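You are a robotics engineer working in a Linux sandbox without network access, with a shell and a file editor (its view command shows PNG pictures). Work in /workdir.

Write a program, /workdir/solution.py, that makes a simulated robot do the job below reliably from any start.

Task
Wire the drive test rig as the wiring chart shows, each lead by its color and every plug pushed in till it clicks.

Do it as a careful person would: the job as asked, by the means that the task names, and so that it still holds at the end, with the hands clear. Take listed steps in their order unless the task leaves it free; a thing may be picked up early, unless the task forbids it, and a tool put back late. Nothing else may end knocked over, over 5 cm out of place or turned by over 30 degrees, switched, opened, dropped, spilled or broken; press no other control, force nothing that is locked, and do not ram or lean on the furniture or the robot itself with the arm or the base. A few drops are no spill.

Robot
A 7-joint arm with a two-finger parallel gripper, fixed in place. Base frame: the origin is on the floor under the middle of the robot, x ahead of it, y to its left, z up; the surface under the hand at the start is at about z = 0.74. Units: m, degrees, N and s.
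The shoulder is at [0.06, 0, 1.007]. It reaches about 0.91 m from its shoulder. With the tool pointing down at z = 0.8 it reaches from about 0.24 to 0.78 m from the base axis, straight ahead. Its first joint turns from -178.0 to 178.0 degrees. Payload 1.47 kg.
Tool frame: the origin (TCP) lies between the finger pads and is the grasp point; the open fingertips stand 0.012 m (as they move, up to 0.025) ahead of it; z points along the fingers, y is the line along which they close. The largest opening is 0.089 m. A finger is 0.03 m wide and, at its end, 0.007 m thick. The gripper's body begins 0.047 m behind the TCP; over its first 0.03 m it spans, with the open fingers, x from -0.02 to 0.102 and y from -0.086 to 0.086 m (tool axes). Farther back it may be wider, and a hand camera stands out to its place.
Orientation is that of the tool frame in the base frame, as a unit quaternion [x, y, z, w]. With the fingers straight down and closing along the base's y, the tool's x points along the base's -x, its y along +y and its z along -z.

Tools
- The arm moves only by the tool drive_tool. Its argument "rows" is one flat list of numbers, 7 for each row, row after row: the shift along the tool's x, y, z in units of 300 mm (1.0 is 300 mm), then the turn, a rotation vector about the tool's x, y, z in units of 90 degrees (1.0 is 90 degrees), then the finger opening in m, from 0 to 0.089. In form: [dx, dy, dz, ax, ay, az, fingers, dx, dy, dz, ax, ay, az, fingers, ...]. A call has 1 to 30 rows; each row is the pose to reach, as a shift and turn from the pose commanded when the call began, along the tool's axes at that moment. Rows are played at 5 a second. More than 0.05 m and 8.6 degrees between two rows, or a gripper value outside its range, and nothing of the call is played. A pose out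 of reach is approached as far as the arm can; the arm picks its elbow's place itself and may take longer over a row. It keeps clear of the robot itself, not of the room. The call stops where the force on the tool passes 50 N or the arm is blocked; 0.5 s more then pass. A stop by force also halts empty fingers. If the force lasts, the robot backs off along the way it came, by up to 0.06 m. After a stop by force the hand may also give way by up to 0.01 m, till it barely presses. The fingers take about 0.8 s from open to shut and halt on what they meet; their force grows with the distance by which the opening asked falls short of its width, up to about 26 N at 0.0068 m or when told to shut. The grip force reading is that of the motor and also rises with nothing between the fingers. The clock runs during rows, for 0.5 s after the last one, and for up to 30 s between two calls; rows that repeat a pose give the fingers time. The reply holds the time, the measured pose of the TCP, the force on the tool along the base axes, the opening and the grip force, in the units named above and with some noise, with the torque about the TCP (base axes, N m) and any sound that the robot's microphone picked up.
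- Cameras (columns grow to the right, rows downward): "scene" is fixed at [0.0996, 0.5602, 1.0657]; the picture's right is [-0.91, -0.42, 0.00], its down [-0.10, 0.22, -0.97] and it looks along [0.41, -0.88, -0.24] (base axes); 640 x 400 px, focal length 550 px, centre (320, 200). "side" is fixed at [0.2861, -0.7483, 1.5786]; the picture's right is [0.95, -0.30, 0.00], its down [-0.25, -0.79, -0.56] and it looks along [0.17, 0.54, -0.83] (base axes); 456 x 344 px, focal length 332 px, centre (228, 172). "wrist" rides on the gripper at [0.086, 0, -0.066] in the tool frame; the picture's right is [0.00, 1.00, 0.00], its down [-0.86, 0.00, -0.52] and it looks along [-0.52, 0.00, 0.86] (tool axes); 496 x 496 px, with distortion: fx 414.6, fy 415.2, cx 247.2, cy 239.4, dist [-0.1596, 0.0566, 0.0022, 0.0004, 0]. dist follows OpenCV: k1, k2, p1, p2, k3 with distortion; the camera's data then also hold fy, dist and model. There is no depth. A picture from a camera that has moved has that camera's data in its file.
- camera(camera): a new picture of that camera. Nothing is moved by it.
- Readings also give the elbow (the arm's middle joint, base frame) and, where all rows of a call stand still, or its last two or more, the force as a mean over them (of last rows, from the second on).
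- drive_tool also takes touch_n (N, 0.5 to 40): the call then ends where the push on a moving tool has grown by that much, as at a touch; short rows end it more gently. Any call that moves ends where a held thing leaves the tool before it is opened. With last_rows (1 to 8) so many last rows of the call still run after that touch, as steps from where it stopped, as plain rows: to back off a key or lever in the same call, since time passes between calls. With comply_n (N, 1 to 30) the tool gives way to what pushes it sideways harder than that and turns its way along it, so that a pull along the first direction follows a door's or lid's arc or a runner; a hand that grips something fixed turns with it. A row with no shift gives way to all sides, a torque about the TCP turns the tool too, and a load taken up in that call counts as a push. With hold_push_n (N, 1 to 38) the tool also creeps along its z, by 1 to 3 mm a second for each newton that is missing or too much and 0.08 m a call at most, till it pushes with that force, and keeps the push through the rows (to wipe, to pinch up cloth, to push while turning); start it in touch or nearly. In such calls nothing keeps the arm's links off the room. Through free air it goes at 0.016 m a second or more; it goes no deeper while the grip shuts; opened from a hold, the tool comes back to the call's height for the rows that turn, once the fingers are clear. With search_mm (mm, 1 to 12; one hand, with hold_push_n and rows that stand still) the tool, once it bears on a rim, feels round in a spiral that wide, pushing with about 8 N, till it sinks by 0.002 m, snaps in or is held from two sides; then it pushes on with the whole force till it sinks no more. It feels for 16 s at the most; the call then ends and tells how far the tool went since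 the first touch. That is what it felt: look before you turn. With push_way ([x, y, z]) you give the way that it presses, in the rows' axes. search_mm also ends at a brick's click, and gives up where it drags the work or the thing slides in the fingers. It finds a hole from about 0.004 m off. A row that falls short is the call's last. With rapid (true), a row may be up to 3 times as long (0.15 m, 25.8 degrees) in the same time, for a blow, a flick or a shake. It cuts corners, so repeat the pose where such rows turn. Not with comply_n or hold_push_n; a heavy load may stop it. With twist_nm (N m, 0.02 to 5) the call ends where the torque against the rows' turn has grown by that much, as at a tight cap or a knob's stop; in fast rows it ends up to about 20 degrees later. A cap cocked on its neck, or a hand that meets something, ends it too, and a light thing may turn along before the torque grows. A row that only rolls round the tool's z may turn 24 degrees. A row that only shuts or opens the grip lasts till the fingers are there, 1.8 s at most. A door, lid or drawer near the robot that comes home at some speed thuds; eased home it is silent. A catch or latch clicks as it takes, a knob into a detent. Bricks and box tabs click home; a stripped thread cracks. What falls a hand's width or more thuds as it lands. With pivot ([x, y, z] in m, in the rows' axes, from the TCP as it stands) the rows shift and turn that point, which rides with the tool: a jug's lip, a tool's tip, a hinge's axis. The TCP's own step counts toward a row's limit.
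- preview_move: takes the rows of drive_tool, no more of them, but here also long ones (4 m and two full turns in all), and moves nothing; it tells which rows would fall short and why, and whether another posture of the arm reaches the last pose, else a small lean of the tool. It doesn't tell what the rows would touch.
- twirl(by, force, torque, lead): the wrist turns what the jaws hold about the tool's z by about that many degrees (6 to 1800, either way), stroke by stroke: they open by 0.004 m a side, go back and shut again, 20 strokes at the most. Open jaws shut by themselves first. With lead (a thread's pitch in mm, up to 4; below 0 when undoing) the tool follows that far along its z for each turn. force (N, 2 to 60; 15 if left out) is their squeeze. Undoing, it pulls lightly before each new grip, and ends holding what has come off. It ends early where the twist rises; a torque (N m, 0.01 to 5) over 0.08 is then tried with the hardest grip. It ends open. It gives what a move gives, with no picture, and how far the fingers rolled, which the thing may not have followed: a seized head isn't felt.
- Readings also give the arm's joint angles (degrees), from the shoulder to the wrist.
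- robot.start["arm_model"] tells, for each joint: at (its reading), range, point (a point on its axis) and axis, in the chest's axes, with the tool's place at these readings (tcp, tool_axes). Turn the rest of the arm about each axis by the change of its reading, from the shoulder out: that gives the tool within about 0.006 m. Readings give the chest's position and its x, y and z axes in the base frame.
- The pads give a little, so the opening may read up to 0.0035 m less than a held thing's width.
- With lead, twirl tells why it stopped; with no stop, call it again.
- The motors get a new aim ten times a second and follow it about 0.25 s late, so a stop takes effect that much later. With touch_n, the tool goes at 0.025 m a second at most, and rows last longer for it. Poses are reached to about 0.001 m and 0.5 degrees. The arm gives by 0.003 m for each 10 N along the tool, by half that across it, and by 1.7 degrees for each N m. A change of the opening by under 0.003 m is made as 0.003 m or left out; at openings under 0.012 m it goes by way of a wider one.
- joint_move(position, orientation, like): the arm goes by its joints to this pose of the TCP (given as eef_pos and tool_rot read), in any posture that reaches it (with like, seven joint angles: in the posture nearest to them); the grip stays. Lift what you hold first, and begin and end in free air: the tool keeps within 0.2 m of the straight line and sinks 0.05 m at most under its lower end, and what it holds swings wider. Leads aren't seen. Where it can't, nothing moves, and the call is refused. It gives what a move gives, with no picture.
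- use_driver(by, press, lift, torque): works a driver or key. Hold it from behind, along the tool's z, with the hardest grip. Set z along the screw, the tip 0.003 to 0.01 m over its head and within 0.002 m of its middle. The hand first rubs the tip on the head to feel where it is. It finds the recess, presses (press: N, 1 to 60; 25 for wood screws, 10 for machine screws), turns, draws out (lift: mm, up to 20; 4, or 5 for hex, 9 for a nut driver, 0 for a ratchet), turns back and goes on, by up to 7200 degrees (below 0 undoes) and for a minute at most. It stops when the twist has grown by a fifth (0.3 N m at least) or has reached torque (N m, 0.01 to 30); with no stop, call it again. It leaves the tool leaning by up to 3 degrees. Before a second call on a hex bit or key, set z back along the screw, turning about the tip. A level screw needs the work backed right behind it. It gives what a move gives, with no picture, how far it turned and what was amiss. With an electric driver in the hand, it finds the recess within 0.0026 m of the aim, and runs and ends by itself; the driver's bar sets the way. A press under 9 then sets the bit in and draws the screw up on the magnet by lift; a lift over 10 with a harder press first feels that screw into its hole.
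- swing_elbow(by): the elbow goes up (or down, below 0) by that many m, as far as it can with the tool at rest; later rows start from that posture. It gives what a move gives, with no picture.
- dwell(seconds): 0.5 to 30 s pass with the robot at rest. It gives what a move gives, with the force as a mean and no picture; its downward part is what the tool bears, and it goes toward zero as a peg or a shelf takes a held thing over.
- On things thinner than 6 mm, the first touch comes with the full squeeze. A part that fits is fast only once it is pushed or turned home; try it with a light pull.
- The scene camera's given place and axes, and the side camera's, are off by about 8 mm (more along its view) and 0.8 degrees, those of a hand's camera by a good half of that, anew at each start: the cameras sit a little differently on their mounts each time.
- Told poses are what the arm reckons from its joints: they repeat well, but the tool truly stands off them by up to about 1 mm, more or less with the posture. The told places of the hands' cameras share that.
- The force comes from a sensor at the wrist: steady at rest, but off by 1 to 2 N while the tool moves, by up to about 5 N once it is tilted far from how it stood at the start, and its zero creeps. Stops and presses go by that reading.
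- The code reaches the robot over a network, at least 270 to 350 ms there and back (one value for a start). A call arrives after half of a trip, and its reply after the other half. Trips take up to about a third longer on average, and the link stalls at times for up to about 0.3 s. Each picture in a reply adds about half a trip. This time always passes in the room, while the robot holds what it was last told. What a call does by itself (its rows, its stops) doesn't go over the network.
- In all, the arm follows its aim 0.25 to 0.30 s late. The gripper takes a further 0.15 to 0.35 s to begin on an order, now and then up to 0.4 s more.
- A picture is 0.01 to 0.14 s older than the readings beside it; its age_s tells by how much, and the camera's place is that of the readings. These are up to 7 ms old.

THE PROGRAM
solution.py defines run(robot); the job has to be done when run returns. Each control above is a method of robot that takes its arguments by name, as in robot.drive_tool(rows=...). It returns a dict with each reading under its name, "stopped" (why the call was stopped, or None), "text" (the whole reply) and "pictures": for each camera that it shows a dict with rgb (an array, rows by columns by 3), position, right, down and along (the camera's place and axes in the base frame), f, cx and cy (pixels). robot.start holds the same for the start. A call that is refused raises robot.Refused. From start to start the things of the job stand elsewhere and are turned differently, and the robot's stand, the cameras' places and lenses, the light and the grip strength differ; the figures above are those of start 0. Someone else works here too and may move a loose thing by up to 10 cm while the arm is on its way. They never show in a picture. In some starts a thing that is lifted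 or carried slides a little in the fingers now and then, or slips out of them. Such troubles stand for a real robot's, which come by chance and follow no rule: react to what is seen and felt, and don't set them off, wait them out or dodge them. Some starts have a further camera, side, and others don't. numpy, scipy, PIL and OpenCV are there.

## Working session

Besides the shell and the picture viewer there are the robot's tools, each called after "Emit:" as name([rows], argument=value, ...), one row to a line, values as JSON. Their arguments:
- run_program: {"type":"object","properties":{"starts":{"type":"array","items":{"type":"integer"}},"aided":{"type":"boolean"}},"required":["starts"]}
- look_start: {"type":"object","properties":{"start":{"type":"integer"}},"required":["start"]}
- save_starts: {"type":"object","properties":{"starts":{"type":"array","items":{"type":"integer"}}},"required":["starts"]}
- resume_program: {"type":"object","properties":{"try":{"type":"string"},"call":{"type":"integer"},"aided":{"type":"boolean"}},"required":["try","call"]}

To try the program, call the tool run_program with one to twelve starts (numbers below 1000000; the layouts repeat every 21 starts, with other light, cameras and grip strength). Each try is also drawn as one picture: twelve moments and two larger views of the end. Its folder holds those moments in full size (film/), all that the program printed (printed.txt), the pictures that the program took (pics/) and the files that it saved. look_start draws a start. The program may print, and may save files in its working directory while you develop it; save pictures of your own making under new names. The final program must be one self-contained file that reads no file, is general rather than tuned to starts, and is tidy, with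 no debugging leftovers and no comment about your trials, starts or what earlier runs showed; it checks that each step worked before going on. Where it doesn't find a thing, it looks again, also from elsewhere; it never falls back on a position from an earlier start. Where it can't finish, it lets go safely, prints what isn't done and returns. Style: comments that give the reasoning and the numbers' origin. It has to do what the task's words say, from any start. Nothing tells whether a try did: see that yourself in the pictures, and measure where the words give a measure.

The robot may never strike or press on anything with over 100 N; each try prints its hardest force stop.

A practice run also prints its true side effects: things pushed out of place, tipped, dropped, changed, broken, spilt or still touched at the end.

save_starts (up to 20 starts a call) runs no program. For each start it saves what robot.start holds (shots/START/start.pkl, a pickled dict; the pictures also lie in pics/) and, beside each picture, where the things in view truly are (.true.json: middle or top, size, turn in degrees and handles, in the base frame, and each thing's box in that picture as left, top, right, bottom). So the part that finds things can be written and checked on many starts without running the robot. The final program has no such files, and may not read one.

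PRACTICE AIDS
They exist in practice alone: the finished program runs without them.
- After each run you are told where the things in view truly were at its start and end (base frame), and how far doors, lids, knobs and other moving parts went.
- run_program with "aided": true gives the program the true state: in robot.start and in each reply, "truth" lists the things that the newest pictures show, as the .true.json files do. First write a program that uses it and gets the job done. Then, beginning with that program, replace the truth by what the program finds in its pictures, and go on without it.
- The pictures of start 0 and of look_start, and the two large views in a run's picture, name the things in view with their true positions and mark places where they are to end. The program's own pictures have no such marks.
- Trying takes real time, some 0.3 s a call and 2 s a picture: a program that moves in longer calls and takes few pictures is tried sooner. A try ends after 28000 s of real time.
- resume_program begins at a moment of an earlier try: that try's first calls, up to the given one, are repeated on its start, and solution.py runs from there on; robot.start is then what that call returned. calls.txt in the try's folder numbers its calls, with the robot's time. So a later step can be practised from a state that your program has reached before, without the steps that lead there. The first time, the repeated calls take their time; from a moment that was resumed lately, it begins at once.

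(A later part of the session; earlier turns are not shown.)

View /workdir/v/a.png

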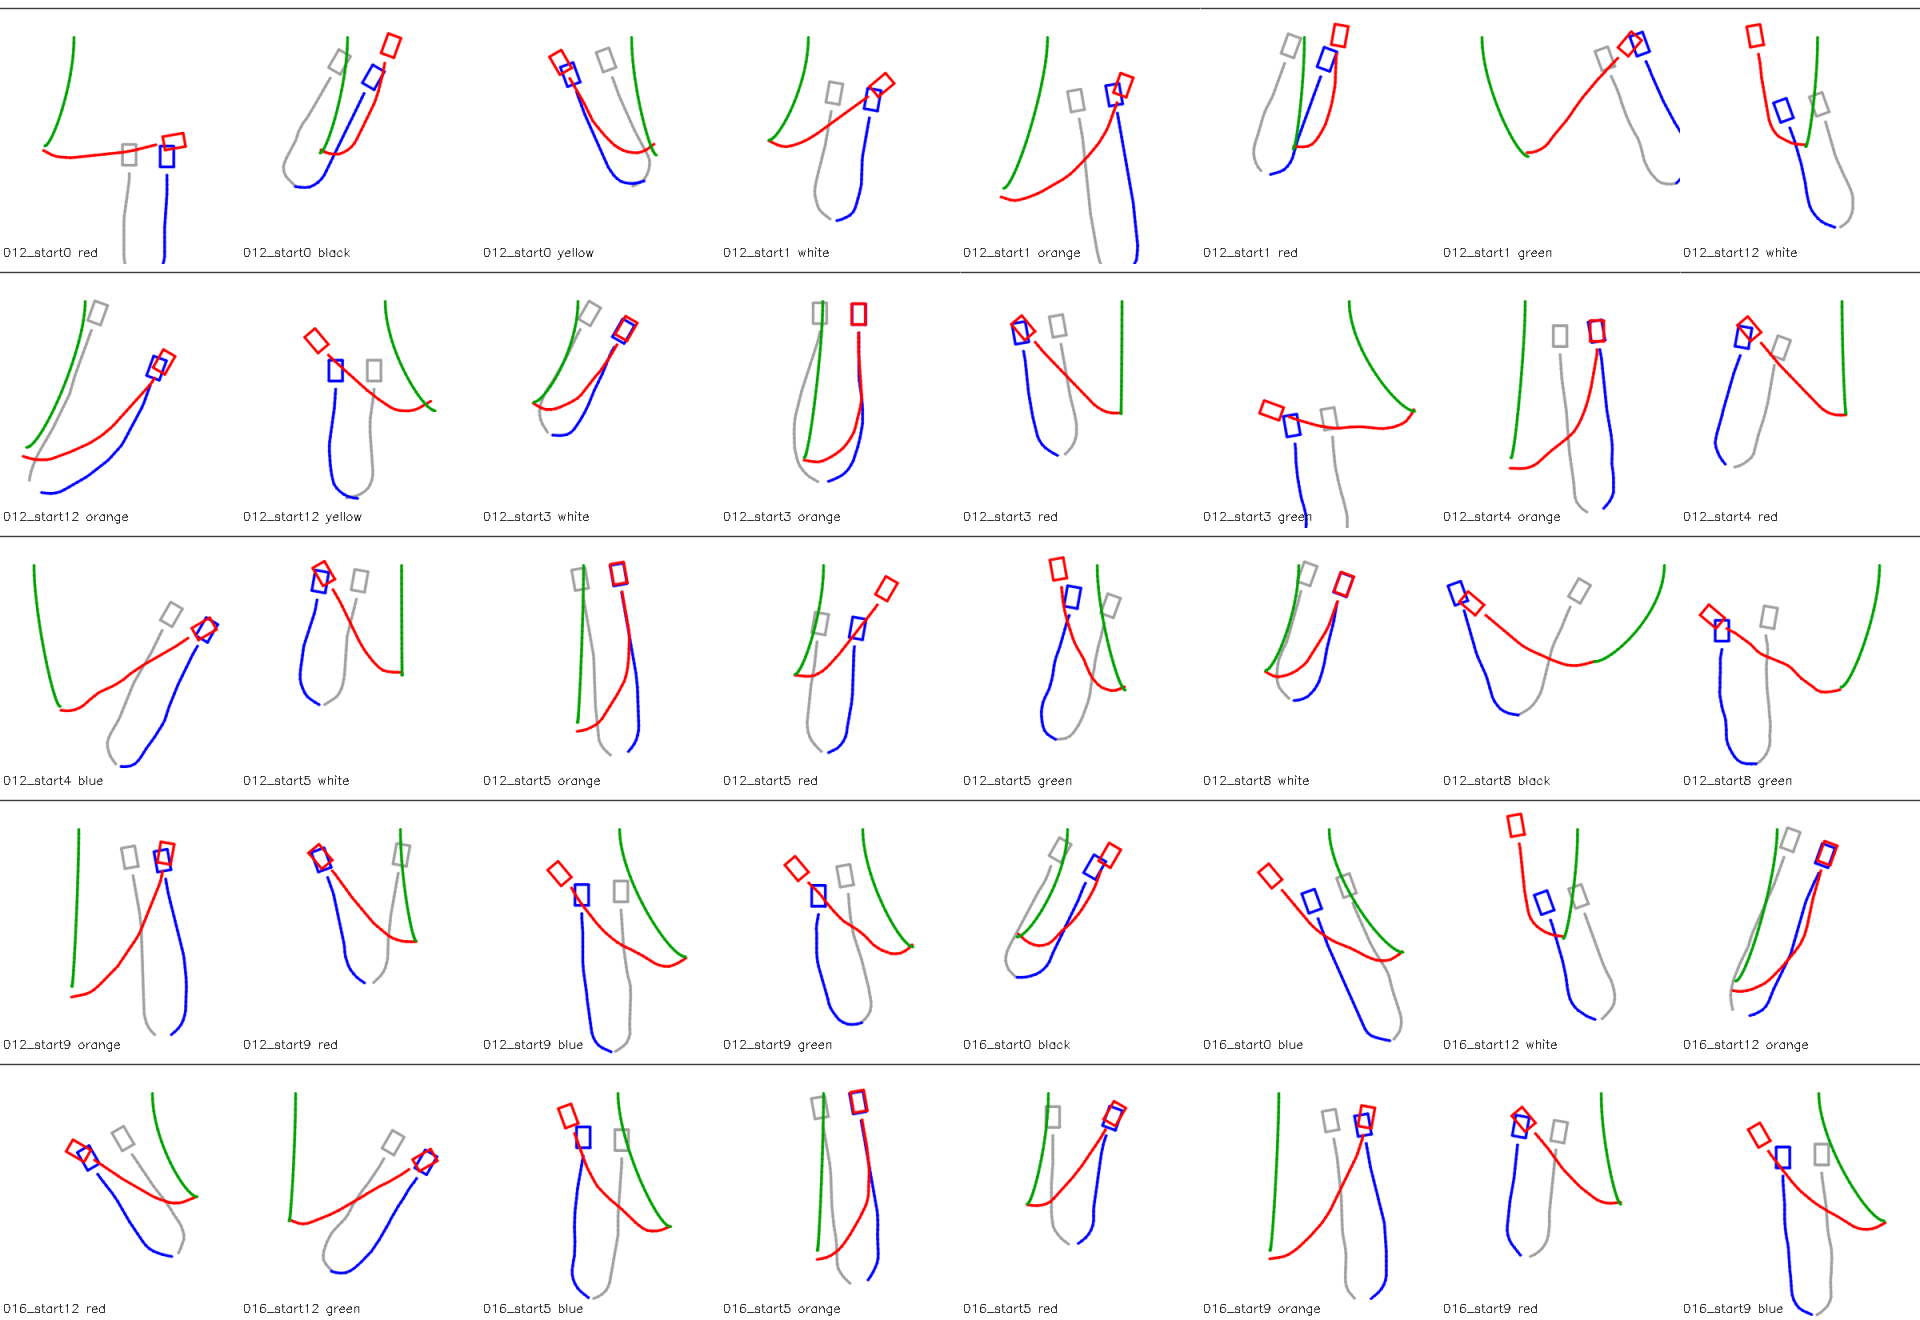

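```bash
cd /workdir && ls && wc -l src/* && cat build.sh && cat src/1_head.py src/2_view.py src/3_rig.py
```

```text
all21.pkl
base.py
base2.py
build.sh
cal0.pkl
cal1.py
cal2.py
cal3.py
cal4.py
cam.py
film.py
kin.py
lib.py
logs.py
main.py
mont.py
pics
runs
shots
solution.py
src
src_v1
src_v2
st.py
start0
t_all.py
t_cal.py
t_cal9.py
t_col.py
t_cov.py
t_end.py
t_grab.py
t_h2.py
t_hand.py
t_held.py
t_loc.py
t_mate.py
t_mos.py
t_plan.py
t_plan2.py
t_plug.py
t_rig.py
t_seq.py
t_stat.py
t_trace.py
v
  136 src/1_head.py
   59 src/2_view.py
  129 src/3_rig.py
  232 src/4_plugs.py
  210 src/5_arm.py
  339 src/6_leads.py
  431 src/7_job.py
   55 src/dev_tail.py
   13 src/exp.py
 1604 total
#!/bin/bash
# usage: build.sh [extra files]   -> solution.py
cat src/1_head.py src/2_view.py src/3_rig.py src/4_plugs.py src/5_arm.py src/6_leads.py src/7_job.py "$@" > solution.py
"""Wire the drive test rig as its wiring chart shows.

The hand camera finds the rig, is calibrated on the sockets, and then finds each plug by its
colour and shape.  A plug is taken from above by its sides, with the camera over its cable,
carried to its socket and pushed in until the latch is heard.  Each step is checked by picture,
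opening, force or sound, and a step that failed is tried again from a fresh look.

Lengths are in m and angles in degrees.  The rig frame has its origin on the bench, under the
mouth of the battery's socket; x points into the sockets, y to the left and z up.
"""
from contextlib import suppress
from dataclasses import dataclass, replace
from itertools import combinations, permutations, product

import cv2
import numpy as np
from numpy.lib.stride_tricks import sliding_window_view
from scipy.optimize import least_squares
from scipy.spatial.transform import Rotation

MM = 0.001

# ---------------------------------------------------------------------------------------------
# The rig and its leads.  Sizes were measured in calibrated pictures of the hand camera.
# ---------------------------------------------------------------------------------------------

BENCH_Z = 0.74          # given with the task; the calibration refines it
SOCKET_Z = 42.5 * MM    # all sockets lie in one row on the modules' common front
MODULE_TOP = 78 * MM

# Modules: hue (None where black or grey), then from, to and depth in mm along the row.
MODULES = [(None, -34, 35, 100), (0, 50, 174, 70), (None, 189, 313, 80), (272, 328, 377, 50),
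           (178, 392, 556, 80), (46, 571, 627, 60), (120, 643, 699, 60)]

# Sockets: mm to the right of the battery's.
SOCKETS = {"BATTERY OUT": 0, "POWER HUB IN": 72, "POWER HUB 1": 112, "POWER HUB 2": 152,
           "CONTROLLER PWR": 211, "CONTROLLER DATA": 251, "CONTROLLER SENS": 291,
           "GYRO OUT": 352.5, "MOTOR DRIVER PWR": 414, "MOTOR DRIVER DATA": 454,
           "MOTOR DRIVER A": 494, "MOTOR DRIVER B": 534, "MOTOR A IN": 599, "MOTOR B IN": 671}

# The wiring chart, row by row.
CHART = {"red": ("BATTERY OUT", "POWER HUB IN"),
         "black": ("POWER HUB 1", "CONTROLLER PWR"),
         "orange": ("POWER HUB 2", "MOTOR DRIVER PWR"),
         "white": ("CONTROLLER SENS", "GYRO OUT"),
         "blue": ("CONTROLLER DATA", "MOTOR DRIVER DATA"),
         "yellow": ("MOTOR DRIVER A", "MOTOR A IN"),
         "green": ("MOTOR DRIVER B", "MOTOR B IN")}
COLOUR_OF = {socket: colour for colour, ends in CHART.items() for socket in ends}


@dataclass(frozen=True)
class Kind:
    """A kind of connector, in mm: the plug's nose and the bright rim round its socket."""
    nose: tuple             # length, width, height
    rim: tuple              # width, height
    round: bool = False
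    metal: bool = True      # else the nose has the lead's colour


BARREL = Kind((10, 5.5, 5.5), (7.15, 7.15), round=True)
MOTOR = Kind((9, 10.7, 6.7), (12.3, 8.3), metal=False)
KINDS = {"red": Kind((9, 14, 8.3), (15.5, 9.9), metal=False), "black": BARREL, "orange": BARREL,
         "white": Kind((9, 12, 4.5), (13.7, 6.2)), "blue": Kind((13, 12, 8), (13.55, 9.7)),
         "yellow": MOTOR, "green": MOTOR}

# Every plug has the same body, with a conical cable boot behind it.
BODY = np.array([26, 17, 13]) * MM
BOOT = 10 * MM
CABLE = 4 * MM


class Trouble(Exception):
    """A step did not work; the message says which."""


def socket_mouth(name):
    return np.array([0, -SOCKETS[name] * MM, SOCKET_Z])


def turn(yaw=0.0, pitch=0.0, roll=0.0):
    """Rotation matrix of a thing whose x heads along yaw and is raised by pitch."""
    return Rotation.from_euler("ZYX", [yaw, -pitch, roll], degrees=True).as_matrix()


def hand_axes(yaw=0.0, pitch=0.0):
    """The tool's axes: fingers down and leaning forward by pitch, the camera behind them."""
    return turn(yaw, pitch) @ np.diag([-1.0, 1.0, -1.0])


def wrapped(angle):
    return (angle + 180) % 360 - 180


def ramp(value, zero, one):
    return np.clip((value - zero) / (one - zero), 0, 1)


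@dataclass(frozen=True)
class Pose:
    """A place and its axes (the columns of a matrix)."""
    at: np.ndarray
    axes: np.ndarray

    def __call__(self, points):
        return np.asarray(points) @ self.axes.T + self.at

    def __matmul__(self, other):
        return Pose(self(other.at), self.axes @ other.axes)

    @property
    def inverse(self):
        return Pose(-self.at @ self.axes, self.axes.T)

    @property
    def yaw(self):
        """Heading, taken from the level y axis, which tool and plug have alike."""
        return np.degrees(np.arctan2(-self.axes[0, 1], self.axes[1, 1]))

    def shifted(self, x=0.0, y=0.0, z=0.0):
        """Moved along the axes of the frame that it is given in."""
        return Pose(self.at + [x, y, z], self.axes)

    def step_to(self, other):
        """Shift and rotation vector, in this pose's own axes, that lead to the other."""
        step = self.inverse @ other
        return np.r_[step.at, Rotation.from_matrix(step.axes).as_rotvec(degrees=True)]

    def stepped(self, step):
        return self @ Pose(np.asarray(step[:3]),
                           Rotation.from_rotvec(step[3:], degrees=True).as_matrix())


IDENTITY = Pose(np.zeros(3), np.eye(3))


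# ---------------------------------------------------------------------------------------------
# Pictures
# ---------------------------------------------------------------------------------------------

class View:
    """A picture with its camera, placed in a frame of choice."""

    def __init__(self, picture, frame=IDENTITY, mount_error=np.zeros(6)):
        self.picture = picture
        self.rgb = np.ascontiguousarray(picture["rgb"][..., :3], np.uint8)
        axes = np.array([picture[key] for key in ("right", "down", "along")], float).T
        told = Pose(np.array(picture["position"], float), Rotation.from_matrix(axes).as_matrix())
        self.pose = frame.inverse @ told.stepped(mount_error)
        self.focal = np.array([picture["f"], picture.get("fy", picture["f"])], float)
        self.centre = np.array([picture["cx"], picture["cy"]], float)
        self.dist = np.array(picture.get("dist", np.zeros(5)), float)

    def project(self, points):
        """Pixels of points; those behind or far beside the camera land outside the picture."""
        local = self.pose.inverse(points)
        depth = np.maximum(local[..., 2], 1e-4)
        x, y = (np.clip(local[..., i] / depth, -1.5, 1.5) for i in (0, 1))
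        k1, k2, p1, p2, k3 = self.dist
        r2 = x * x + y * y
        gain = 1 + r2 * (k1 + r2 * (k2 + r2 * k3))
        bent = np.stack([x * gain + 2 * p1 * x * y + p2 * (r2 + 2 * x * x),
                         y * gain + p1 * (r2 + 2 * y * y) + 2 * p2 * x * y], -1)
        return bent * self.focal + self.centre

    def rays(self):
        """Each pixel's line of sight."""
        rows, columns = self.rgb.shape[:2]
        bent = (np.dstack(np.meshgrid(np.arange(columns), np.arange(rows))) - self.centre) / self.focal
        straight = bent
        for _ in range(4):
            r2 = (straight ** 2).sum(-1, keepdims=True)
            straight = bent / (1 + r2 * (self.dist[0] + r2 * self.dist[1]))
        return np.dstack([straight, np.ones((rows, columns))]) @ self.pose.axes.T

    def shows(self, points, margin=0):
        pixels = self.project(points)
        size = np.array(self.rgb.shape[1::-1])
        return ((pixels >= margin) & (pixels <= size - 1 - margin)).all(-1)

    def sample(self, image, points):
        """The image's values at a 2-D array of points, zero outside of it."""
        return sample(image, self.project(points))


def sample(image, pixels):
    pixels = pixels.astype(np.float32)
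    return cv2.remap(image, pixels[..., 0], pixels[..., 1], cv2.INTER_LINEAR)


def grid(xs, ys, z):
    """Points of a level plane, x along the rows' index and y along the columns'."""
    return np.stack(np.broadcast_arrays(xs[:, None], ys[None, :], z), -1)


# ---------------------------------------------------------------------------------------------
# Finding the rig
# ---------------------------------------------------------------------------------------------

def locate_rig(pictures):
    """The rig's frame to a centimetre or two, from the row of coloured modules, or None.

    Each picture is laid onto the level of the modules' tops and of their fronts, and the
    row is slid and turned over these maps to where most of it meets its own hue.
    """
    cell, border = 8 * MM, 100
    xs = np.arange(-border, border + 125) * cell            # origins 0 to 1 m ahead
    ys = np.arange(-border - 100, border + 100) * cell      # and 0.8 m to either side
    coloured = [module for module in MODULES if module[0] is not None]
    levels = [MODULE_TOP, 20 * MM]
    maps = np.zeros((len(coloured), len(levels), len(xs), len(ys)), np.float32)
    for picture in pictures:
        view = View(picture)
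        hue, saturation, value = cv2.split(
            cv2.cvtColor(view.rgb.astype(np.float32), cv2.COLOR_RGB2HSV))
        vivid = ramp(saturation, 0.35, 0.55) * (value > 25)
        weight = 1.0 if "dist" in picture else 0.4      # the hand camera is nearer and truer
        for j, height in enumerate(levels):
            pixels = view.project(grid(xs, ys, BENCH_Z + height))
            for i, module in enumerate(coloured):
                match = vivid * ramp(abs(wrapped(hue - module[0])), 22, 12)
                maps[i, j] += weight * sample(match.astype(np.float32), pixels)

    best = (0.0, None, None)
    for yaw in np.arange(-80, 80, 1.0):
        found = np.zeros((len(coloured), 125, 200), np.float32)
        for i, (_, left, right, depth) in enumerate(coloured):
            # Level, mm behind the front and weight: the hue has to reach to the top's far
            # end and to the front's foot, and to stop there.
            spots = [(0, 8, 1), (0, depth - 8, 1), (1, 0, 1), (0, depth + 12, -1), (1, -16, -1)]
            for (j, x, weight), y in product(spots, -np.linspace(left + 5, right - 5, 5)):
                row, column, _ = np.rint(turn(yaw) @ [x, y, 0] * MM / cell + border).astype(int)
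                found[i] += weight / 15 * maps[i, j, row:row + 125, column:column + 200]
        score = np.sqrt(found.clip(0)).sum(0)       # the root favours places where all fit
        row, column = np.unravel_index(score.argmax(), score.shape)
        if score[row, column] > best[0]:
            origin = np.array([xs[border + row], ys[border + column], BENCH_Z])
            best = (score[row, column], Pose(origin, turn(yaw)), found[:, row, column])
    return best[1] if best[1] is not None and (best[2] > 0.15).sum() >= 4 else None


def find_socket(view, name, reach):
    """Where a free socket shows on the rig's front, within reach of its place, or None.

    A socket is a dark hole with a thin bright rim.  The front is redrawn flat on, where the
    rim has its true size and can be matched with a drawing of it.
    """
    kind, cell = KINDS[COLOUR_OF[name]], 0.25
    half = np.array(kind.rim) / 2

    def mesh(margin):
        wide, high = np.ceil((half + margin) / cell)
        return np.meshgrid(np.arange(-wide, wide + 1) * cell, np.arange(-high, high + 1) * cell)

    y, z = mesh(1.5)
    outside = np.hypot(y, z) - half[0] if kind.round else np.maximum(abs(y) - half[0],
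                                                                     abs(z) - half[1])
    front = 0.1 if name == "BATTERY OUT" else 0.6       # how bright the module is beside the rim
    drawing = np.exp(-outside ** 2 / 0.3) * (1 - front / 2) + front * ramp(outside, -0.5, 0.5)
    y, z = mesh(1.5 + reach / MM)
    patch = view.sample(view.rgb, socket_mouth(name) + np.stack([0 * y, y, z], -1) * MM)
    lightness = patch.min(-1).astype(np.float32) + patch.max(-1)
    score = cv2.matchTemplate(lightness, drawing.astype(np.float32), cv2.TM_CCOEFF_NORMED)
    row, column = np.unravel_index(score.argmax(), score.shape)
    if score[row, column] < 0.62 or not (0 < row < len(score) - 1
                                         and 0 < column < score.shape[1] - 1):
        return None

    def summit(line, i):
        before, top, after = line[i - 1:i + 2]
        return i + (before - after) / (2 * (before - 2 * top + after) - 1e-9) - len(line) // 2

    offset = np.array([0, summit(score[row], column), summit(score[:, column], row)])
    return socket_mouth(name) + offset * cell * MM


def calibrate(pictures, rig, mount_error, reaches, centred=()):
    """Fit the rig's frame and the hand camera's mounting error to the sockets in pictures.

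    Seen with the hand turned and leaning in different ways, the two can be told apart, though
    poorly sideways.  That is settled by plugs held in the middle of the fingers: `centred`
    lists a picture, such a plug's place in the base frame and the column where it showed.
    Each round looks for the sockets within a shorter reach of where the last one put them.
    Returns both, and for each picture the number of sockets that agree with the fit.
    """
    spread = np.r_[[5 * MM] * 3, [0.5] * 3]     # of the mounting error, as given with the task
    agreeing = np.zeros(len(pictures), int)
    for reach in reaches:
        sightings = []
        for picture in pictures:
            view = View(picture, rig, mount_error)
            places = {name: find_socket(view, name, reach) for name in SOCKETS
                      if view.shows(socket_mouth(name), margin=30)
                      and np.linalg.norm(socket_mouth(name) - view.pose.at) < 0.3}
            names = [name for name in places if places[name] is not None]
            sightings.append((np.reshape([socket_mouth(name) for name in names], (-1, 3)),
                              view.project(np.reshape([places[name] for name in names], (-1, 3)))))
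        if sum(len(mouths) for mouths, _ in sightings) < 3:
            break

        def unpack(x, rig=rig):
            return rig.stepped([*x[:3], 0, 0, x[3]]), x[4:]

        def misses(x):
            return [View(picture, *unpack(x)).project(mouths) - pixels
                    for picture, (mouths, pixels) in zip(pictures, sightings)]

        def residuals(x):
            # A rim's middle is measured to 0.3 px, but the arm's own error shifts all of a
            # picture's rims alike by about 1 px.  A held plug's middle is measured to 0.5 px.
            rims = [np.vstack([(miss - miss.mean(0)) / 0.3, miss.mean(0)])
                    for miss in misses(x) if len(miss)]
            columns = [View(picture, IDENTITY, x[4:]).project(point)[0] - column
                       for picture, point, column in centred]
            return np.r_[np.vstack(rims).ravel(), np.divide(columns, 0.5), x[4:] / spread,
                         (rig.at[2] + x[2] - BENCH_Z) / (0.5 * MM)]

        fit = least_squares(residuals, np.r_[np.zeros(4), mount_error], loss="soft_l1",
                            x_scale=np.r_[[5 * MM] * 3, 1, spread])
        agreeing = np.array([(np.linalg.norm(miss, axis=1) < 2).sum() for miss in misses(fit.x)])
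        rig, mount_error = unpack(fit.x)
    return rig, mount_error, agreeing
```

```bash
cd /workdir && cat src/4_plugs.py src/5_arm.py
```

```text
# ---------------------------------------------------------------------------------------------
# Finding plugs
# ---------------------------------------------------------------------------------------------

# Hue and how far it may stray, once the picture is balanced on the grey bench.
HUES = {"red": (1, 13), "orange": (27, 13), "yellow": (54, 14), "green": (122, 30),
        "blue": (220, 22)}
BOARD_EDGE = -5 * MM        # the modules' board stands out before their front
BENCH_EDGE = -0.33


def box(xs, ys, zs):
    return np.array([[x, y, z] for x in xs for y in ys for z in zs], float)


def fingertip(opening):
    """How far the fingertips stand ahead of the TCP; they swing on an arc as they shut."""
    return np.interp(opening, [0, 0.017, 0.03, 0.05, 0.089], [24.3, 25.3, 24.9, 23.1, 12.3]) * MM


def finger_shapes(opening):
    """Convex parts of both fingers, as points in the tool frame."""
    inner, tip = opening / 2 / MM, fingertip(opening) / MM
    pad = box((-15, 15), (inner, inner + 7), (tip, tip - 50))
    knuckle = box((-15, 15), (inner, inner + 14), (tip - 17, tip - 50))
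    link = np.vstack([box((-15, 15), (inner + 2, inner + 24), (tip - 40,)),
                      box((-20, 20), (15, 75), (-50,))])
    return [part * [MM, side * MM, MM] for part in (pad, knuckle, link) for side in (1, -1)]


class Sight:
    """A view of the bench, sorted pixel by pixel into the leads' colours and bare bench.

    What is neither (the rig, the fingers, other things) speaks neither for a plug nor against.
    """

    def __init__(self, view, tool, opening):
        self.view = view
        rgb = cv2.GaussianBlur(view.rgb.astype(np.float32), (0, 0), 0.7)
        self.logarithm = np.log(rgb + 25)       # edges count alike in light and in shade
        fingers = np.zeros(rgb.shape[:2], np.uint8)
        for part in finger_shapes(opening):
            outline = cv2.convexHull(view.project(tool(part)).astype(np.float32))
            cv2.fillConvexPoly(fingers, np.rint(outline).astype(np.int32), 1)
        self.unhidden = 1 - cv2.dilate(fingers, np.ones((5, 5))).astype(np.float32)
        rays = view.rays()
        landing = view.pose.at[0] + rays[..., 0] * view.pose.at[2] / np.maximum(-rays[..., 2], 1e-3)
        usable = self.unhidden * (landing < BOARD_EDGE)

        _, saturation, value = cv2.split(cv2.cvtColor(rgb, cv2.COLOR_RGB2HSV))
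        grey = (usable > 0) & (saturation < 0.3) & (value > 40)
        cast = np.median(rgb[grey], axis=0) if grey.any() else np.full(3, 128, np.float32)
        rgb *= cast.mean() / cast
        hue, saturation, value = cv2.split(cv2.cvtColor(rgb, cv2.COLOR_RGB2HSV))
        window = 0.07 / view.pose.at[2] * view.focal[0]     # 7 cm: a plug is the lesser part
        lightness = value / local_median(np.where(grey, value, np.nan), window, cast.mean())
        vivid = ramp(saturation, 0.2, 0.6) * ramp(lightness, 0.3, 0.5)
        shares = {colour: vivid * ramp(abs(wrapped(hue - middle)), stray + 3, stray - 3)
                  for colour, (middle, stray) in HUES.items()}
        shares["white"] = ramp(lightness, 1.05, 1.35) * ramp(saturation, 0.3, 0.15)
        shares["black"] = ramp(lightness, 0.65, 0.35) * (1 - vivid)
        self.colours = shares       # these take in the rig, too
        self.shares = {colour: share * usable for colour, share in shares.items()}
        self.bench = np.clip(1 - vivid - shares["white"] - shares["black"], 0, 1) * usable


def local_median(image, window, default):
    """Median of the finite values in a window round each pixel, taken from 15 x 15 of them."""
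    step = max(1, int(window / 15))
    thinned = image[::step, ::step]
    windows = sliding_window_view(np.pad(thinned, 7, constant_values=np.nan), (15, 15))
    ranked = np.sort(windows.reshape(*thinned.shape, -1))
    count = np.isfinite(ranked).sum(-1)
    median = np.take_along_axis(ranked, count[..., None] // 2, -1)[..., 0]
    median[count < 10] = default
    return cv2.resize(median, image.shape[::-1], interpolation=cv2.INTER_LINEAR)


@dataclass(frozen=True, eq=False)
class Plug:
    colour: str
    pose: Pose                  # of the body's middle, x toward the nose
    match: float = 0.0          # 1 where the picture shows just its outline
    socket: str = None          # where it is seated
    cable: np.ndarray = None    # points from the boot to the lead's middle

    def shapes(self):
        """Points of its convex parts: body, boot, nose and the first bit of cable."""
        kind, front = KINDS[self.colour], BODY[0] / 2
        angles = np.radians(np.arange(0, 360, 30))

        def rod(*rings):
            return np.vstack([np.c_[0 * angles + x, np.cos(angles) * width / 2,
                                    np.sin(angles) * width / 2] for x, width in rings])

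        length, width, height = np.array(kind.nose) * MM
        nose = (rod((front, width), (front + length, width)) if kind.round else
                box((front, front + length), (width / 2, -width / 2), (height / 2, -height / 2)))
        end = -front - BOOT
        return [self.pose(points) for points in (
            box(*np.outer(BODY / 2 - 0.3 * MM, [1, -1])), rod((-front, 8.4 * MM), (end, 6 * MM)),
            nose, rod((end, CABLE), (end - 12 * MM, CABLE)))]

    def distances(self, eye, points):
        """For each part, how far points of a level plane lie outside its outline from the eye."""
        distances = []
        for shape in self.shapes():
            rays = shape - eye
            cast = rays[:, :2] * ((points[0, 0, 2] - eye[2]) / rays[:, 2:]) + eye[:2]
            hull = cast[cv2.convexHull(cast.astype(np.float32), returnPoints=False)[:, 0]]
            edges = np.roll(hull, -1, axis=0) - hull
            normals = edges[:, ::-1] * [1, -1] / np.linalg.norm(edges, axis=1, keepdims=True)
            beyond = normals @ points[..., :2].reshape(-1, 2).T - (hull * normals).sum(1)[:, None]
            distances.append(beyond.max(0).reshape(points.shape[:2]))
        return distances

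    def template(self, eye, points):
        """+1 where it shows its colour, -1 in a ring round it and 0 where either may be."""
        body, boot, nose, cable = self.distances(eye, points)
        solid = np.minimum(body, boot)
        if not KINDS[self.colour].metal:
            solid = np.minimum(solid, nose)
        ring = (solid > MM) & (solid < 6 * MM) & (nose > MM) & (cable > 3 * MM)
        template = np.where((solid < 0) | (cable < 0), 1, -1 * ring).astype(np.float32)
        return template / abs(template).sum()

    def edges(self, eye):
        """Points, a millimetre apart, and directions of the edges that show from the eye."""
        kind, eye = KINDS[self.colour], self.pose.inverse(eye)
        half, nose = BODY / 2 - 0.4 * MM, np.array(kind.nose) * MM / 2      # rounded edges
        lines = []
        for middle, size in [(np.zeros(3), half)] + [([BODY[0] / 2 + nose[0], 0, 0], nose)] * (
                not kind.round):
            for axis in range(3):
                for corner in box(*[(0,) if i == axis else (1, -1) for i in range(3)]):
                    if ((eye - middle) * corner > size).any():      # a face of it is turned to us
                        lines.append((middle + corner * size, np.eye(3)[axis] * (size[axis] - MM)))
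        aside = np.cross(eye, [1, 0, 0]) / np.linalg.norm(eye[1:])
        for side in (aside, -aside):        # the boot's two flanks
            lines.append((side * 3.5 * MM - [BODY[0] / 2 + 0.6 * BOOT, 0, 0],
                          side * 0.45 * MM + [3.8 * MM, 0, 0]))
        points, directions = [], []
        for middle, reach in lines:
            count = int(2 * np.linalg.norm(reach) / MM) + 1
            points += [middle + share * reach for share in np.linspace(-1, 1, count)]
            directions += [reach / np.linalg.norm(reach)] * count
        points, directions = np.array(points), np.array(directions)
        # The body hides a point if the way from it to the eye runs through the body.
        crossings = (np.array([-1, 1])[:, None, None] * (half - 0.3 * MM) - points) / (eye - points)
        hidden = np.maximum(crossings.min(0).max(-1), 0) < crossings.max(0).min(-1)
        return points[~hidden], directions[~hidden]


def lying_at(xy, yaw):
    return Pose(np.array([*xy[:2], BODY[2] / 2]), turn(yaw))


def match_plug(sight, colour, point):
    """The best of all headings, and of the places within 12 mm of a point, for a lying plug."""
    cell, reach = 1.2 * MM, 10
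    steps = np.arange(-32 - reach, 33 + reach) * cell
    points = grid(point[0] + steps, point[1] + steps, BODY[2] / 2)
    evidence = sight.view.sample(sight.shares[colour] - sight.bench, points)
    best = Plug(colour, lying_at(point, 0))
    for yaw in range(-180, 180, 10):
        template = Plug(colour, lying_at(point, yaw)).template(
            sight.view.pose.at, points[reach:-reach, reach:-reach])
        scores = cv2.matchTemplate(evidence, template, cv2.TM_CCORR)
        if scores.max() > best.match:
            shift = np.array(np.unravel_index(scores.argmax(), scores.shape)) - reach
            best = Plug(colour, lying_at(point[:2] + shift * cell, yaw), scores.max())
    return best


def fit_plug(sights, plug, spread, held=False):
    """Move a plug's pose until its edges lie on those in the pictures; returns how well, too.

    `spread` is how far it may well be off, along and about its own axes.  The contrast across
    each edge point is tabled once; then clouds of poses, ever narrower, are scored on the table.
    """
    spread, random = np.asarray(spread, float), np.random.default_rng(0)
    offsets = np.arange(-40, 40.1, 0.25)        # px across an edge
    mean = np.zeros(6)
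    for narrowing in (1.0, 0.3):
        here = Plug(plug.colour, plug.pose.stepped(mean * spread))
        tables, slopes = [], []
        for sight in sights:
            project = sight.view.project
            points, directions = here.edges(sight.view.pose.at)
            pixels = project(here.pose(points))
            along = project(here.pose(points + directions * MM)) - pixels
            across = along[:, ::-1] * [1, -1] / np.linalg.norm(along, axis=1, keepdims=True)
            ladder = pixels[:, None] + across[:, None] * offsets[:, None]
            contrast = np.linalg.norm(sample(sight.logarithm, ladder + across[:, None])
                                      - sample(sight.logarithm, ladder - across[:, None]), axis=-1)
            seen = sample(np.ones_like(sight.unhidden) if held else sight.unhidden, ladder)
            tables.append(np.where(seen > 0.99, contrast / (contrast + 0.4), 0.2))
            slopes.append(np.stack([
                ((project(plug.pose.stepped((mean + 0.1 * unit) * spread)(points)) - pixels)
                 * across).sum(-1) / 0.1 for unit in np.eye(6)]))
        table, slope = np.vstack(tables), np.hstack(slopes)
        centre, cover = mean, np.eye(6) * narrowing ** 2
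        for _ in range(7):
            cloud = random.multivariate_normal(centre, cover, 1200)
            rungs = np.rint((cloud - mean) @ slope / 0.25).astype(int) + len(offsets) // 2
            fits = table[np.arange(len(table)), np.clip(rungs, 0, len(offsets) - 1)].mean(1)
            best = cloud[np.argsort(0.006 * (cloud ** 2).sum(1) - fits)[:50]]
            centre, cover = best.mean(0), 1.5 * np.cov(best.T)
        mean = centre
    return replace(plug, pose=plug.pose.stepped(mean * spread)), fits.max()


def find_plugs(sight, colour):
    """The plugs of a colour that lie on the bench in a sight, the best matched first."""
    cell = 1.5 * MM
    points = grid(np.arange(BENCH_EDGE, 0, cell), sight.view.pose.at[1] + np.arange(-0.3, 0.3, cell),
                  BODY[2] / 2)
    # A cable fills a third of a 13 mm square, a plug's body all of it.
    fill = cv2.blur(sight.view.sample(sight.shares[colour], points), (9, 9))
    plugs = []
    for _ in range(5):
        if fill.max() < 0.6:
            break
        blob = points[np.unravel_index(cv2.blur(fill, (7, 7)).argmax(), fill.shape)]
        plug = match_plug(sight, colour, blob)
        fill[np.linalg.norm(points - blob, axis=-1) < 12 * MM] = 0
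        fill[np.minimum.reduce(plug.distances(sight.view.pose.at, points)) < 3 * MM] = 0
        if plug.match > 0.4:
            plugs.append(plug)
    return sorted(plugs, key=lambda plug: -plug.match)


# ---------------------------------------------------------------------------------------------
# The arm
# ---------------------------------------------------------------------------------------------

OPEN = 0.089
PUSH = 28       # N; these plugs latch at 13 to 20 N


class Kinematics:
    """The arm's model, to tell beforehand what it reaches and in which posture.

    With the camera behind the fingers the last joint stands near +-180 degrees, across the
    gap in its range.  So the wrist has two windings (+1 and -1, that joint's sign).  One
    serves the bench's right and one its left; between them the elbow has to swing out.
    """

    def __init__(self, start):
        model = start["arm_model"]
        chest = Pose(np.array(start["chest position"]), np.array(start["chest axes"]).T)
        self.readings = np.array(model["at"], float)
        self.points = chest(model["point"])
        self.axes = np.array(model["axis"]) @ chest.axes.T
        self.tool = chest @ Pose(np.array(model["tcp"]), np.array(model["tool_axes"]).T)
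        self.shoulder = self.points[1]
        self.limits = np.array(model["range"], float) + [4, -4]
        self.limits[3, 0] = 45      # the elbow is straight at 23 degrees: 12 mm of reach spare

    def forward(self, joints):
        """The tool's pose, and each joint's point and axis."""
        chain, points, axes = IDENTITY, [], []
        for point, axis, angle in zip(self.points, self.axes, np.radians(joints - self.readings)):
            points.append(chain(point))
            axes.append(chain.axes @ axis)
            rotation = cv2.Rodrigues(axis * angle)[0]
            chain = chain @ Pose(point - rotation @ point, rotation)
        return chain @ self.tool, np.array(points), np.array(axes)

    def azimuth(self, point):
        return np.degrees(np.arctan2(point[1] - self.shoulder[1], point[0] - self.shoulder[0]))

    def posture(self, pose, winding):
        """Joint angles for a pose and the elbow's swing out of the upright, inf if none."""
        limits = self.limits.copy()
        limits[6, 0 if winding > 0 else 1] = 0
        ease = 0.004 * np.eye(7)[[2, 4]]        # a slight liking for unrolled arm links

        def residuals(joints):
            tool = self.forward(joints)[0]
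            twist = Rotation.from_matrix(tool.axes @ pose.axes.T).as_rotvec(degrees=True)
            return np.r_[(tool.at - pose.at) / MM, 3 * twist, ease @ joints]

        def jacobian(joints):
            tool, points, axes = self.forward(joints)
            return np.vstack([np.radians(np.cross(axes, tool.at - points).T) / MM,
                              3 * axes.T, ease])

        azimuth = self.azimuth(pose.at)
        roll = 180 * winding + wrapped(azimuth - pose.yaw)
        seed = np.clip([azimuth, 15, 20 * winding, 110, 0, 55, roll], *(limits + [1, -1]).T)
        fit = least_squares(residuals, seed, jacobian, bounds=limits.T, max_nfev=60, xtol=1e-4)
        if np.abs(fit.fun[:6]).max() > 1:
            return fit.x, np.inf
        points = self.forward(fit.x)[1] - self.shoulder
        level, bent = np.cross(points[4], [0, 0, 1]), np.cross(points[4], points[3])
        cosine = level @ bent / np.linalg.norm(level) / np.linalg.norm(bent)
        return fit.x, np.degrees(np.arccos(np.clip(cosine, -1, 1)))


class Arm:
    """Moves the tool through poses given in `frame` and takes the hand camera's pictures."""

    def __init__(self, robot):
        self.robot = robot
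        self.kinematics = Kinematics(robot.start)
        self.frame = IDENTITY
        self.mount_error = np.zeros(6)
        self.reply = robot.start
        self.pops = []                      # where the tool was as a plug was heard to unlatch
        self.opening = min(OPEN, self.reply["finger_gap"])
        self._aim = self._measured()        # the commanded pose, in the base frame

    def _measured(self):
        return Pose(np.array(self.reply["eef_pos"], float),
                    Rotation.from_quat(self.reply["tool_rot"]).as_matrix())

    @property
    def pose(self):
        return self.frame.inverse @ self._measured()

    @property
    def aim(self):
        return self.frame.inverse @ self._aim

    @property
    def gap(self):
        return self.reply["finger_gap"]

    @property
    def winding(self):
        return 1 if self.reply["joint angles"][6] > 0 else -1

    def bearing(self, point):
        """The heading from the shoulder to a point."""
        return self.kinematics.azimuth(self.frame(point)) - self.frame.yaw

    @property
    def at_ease(self):
        """Move by move the elbow drifts aside, where the arm is less true and meets its limits."""
        return abs(self.reply["joint angles"][2]) < 75

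    def heard(self, word):
        return word in str(self.reply.get("heard"))

    def _keep(self, reply):
        self.reply = reply
        if self.heard("pop"):
            self.pops.append(self.pose.at)

    def picture(self):
        return self.robot.camera(camera="wrist")["pictures"]["wrist"]

    def view(self):
        return View(self.picture(), self.frame, self.mount_error)

    def sight(self):
        return Sight(self.view(), self.pose, self.gap)

    def _path(self, stops, step, angle):
        """Poses in the base frame from the aim through the stops, clear of the arm's foot."""
        shoulder, poses = self.kinematics.shoulder, [self._aim]
        for stop in stops:
            start, end = poses[-1], self.frame @ stop
            shift = start.step_to(end)
            count = int(max(1, np.ceil(np.linalg.norm(shift[:3]) / step),
                            np.ceil(np.linalg.norm(shift[3:]) / angle)))
            nearest = min(0.3, *(np.linalg.norm((pose.at - shoulder)[:2]) for pose in (start, end)))
            for share in np.arange(1, count + 1) / count:
                pose = start.stepped(shift * share)
                outward = (pose.at - shoulder)[:2]
                poses.append(pose.shifted(*outward * max(0, nearest / np.linalg.norm(outward) - 1)))
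        return poses[1:]

    def _rows(self, poses):
        units = np.array([0.3] * 3 + [90.0] * 3)
        return [float(number) for pose in poses
                for number in (*self._aim.step_to(pose) / units, self.opening)]

    def move(self, *stops, step=0.035, opening=None, rest=0, **options):
        """Go straight from stop to stop, by `step` a row, and stay `rest` rows at the last.

        Returns whether the tool got there, rather than being stopped or falling short.
        """
        if opening is not None:
            self.opening = opening
        poses = self._path(stops, step, angle=7)
        poses += poses[-1:] * rest
        for first in range(0, len(poses), 30):
            part = poses[first:first + 30]
            self._keep(self.robot.drive_tool(rows=self._rows(part), **options))
            if self.reply["stopped"] or "out of reach" in self.reply["text"]:
                self._aim = self._measured()
                return False
            self._aim = part[-1]
        return True

    def go(self, *stops, **options):
        """A move through free air, which has to get there."""
        if not self.move(*stops, **options):
            raise Trouble(f"the hand did not get there ({self.reply['stopped'] or 'out of reach'})")
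        # Rows count from the commanded pose, which is never told.  The measured one scatters
        # round it by 0.3 mm, so a share of a small difference keeps the two in step.
        lag = self._aim.step_to(self._measured())
        self._aim = self._aim.stepped(lag * (1 if np.linalg.norm(lag[:3]) > 1.2 * MM else 0.3))

    def grip(self, opening):
        """Set the opening; such a row lasts until the fingers are there."""
        self.move(self.aim, opening=opening)

    def push(self, search_mm):
        """Feel for a hole along the frame's x and push into it; returns whether a latch took."""
        self._keep(self.robot.drive_tool(
            rows=self._rows([self._aim] * 10), hold_push_n=PUSH, search_mm=search_mm,
            push_way=self.aim.axes[0].tolist()))
        self._aim = self._measured()
        return self.heard("snap") or self.heard("click")

    def swing_for(self, poses, winding):
        """The widest swing of the elbow that these poses need, inf if one is out of reach."""
        widest = 0.0
        for pose in poses:
            widest = max(widest, self.kinematics.posture(self.frame @ pose, winding)[1])
            if widest == np.inf:
                break
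        return widest

    def can_follow(self, stops):
        """Whether the arm, from its present posture, would get through these stops."""
        rows = self._rows(self._path(stops, step=0.15, angle=45))
        return "would fall short" not in self.robot.preview_move(rows=rows)["text"]

    def rewind(self, pose, joints):
        """Go to a pose by the joints, in the posture nearest to these, if the arm can."""
        target = self.frame @ pose
        with suppress(self.robot.Refused):      # then nothing has moved
            self._keep(self.robot.joint_move(
                position=target.at.tolist(), like=joints.tolist(),
                orientation=Rotation.from_matrix(target.axes).as_quat().tolist()))
            self._aim = self._measured()
```

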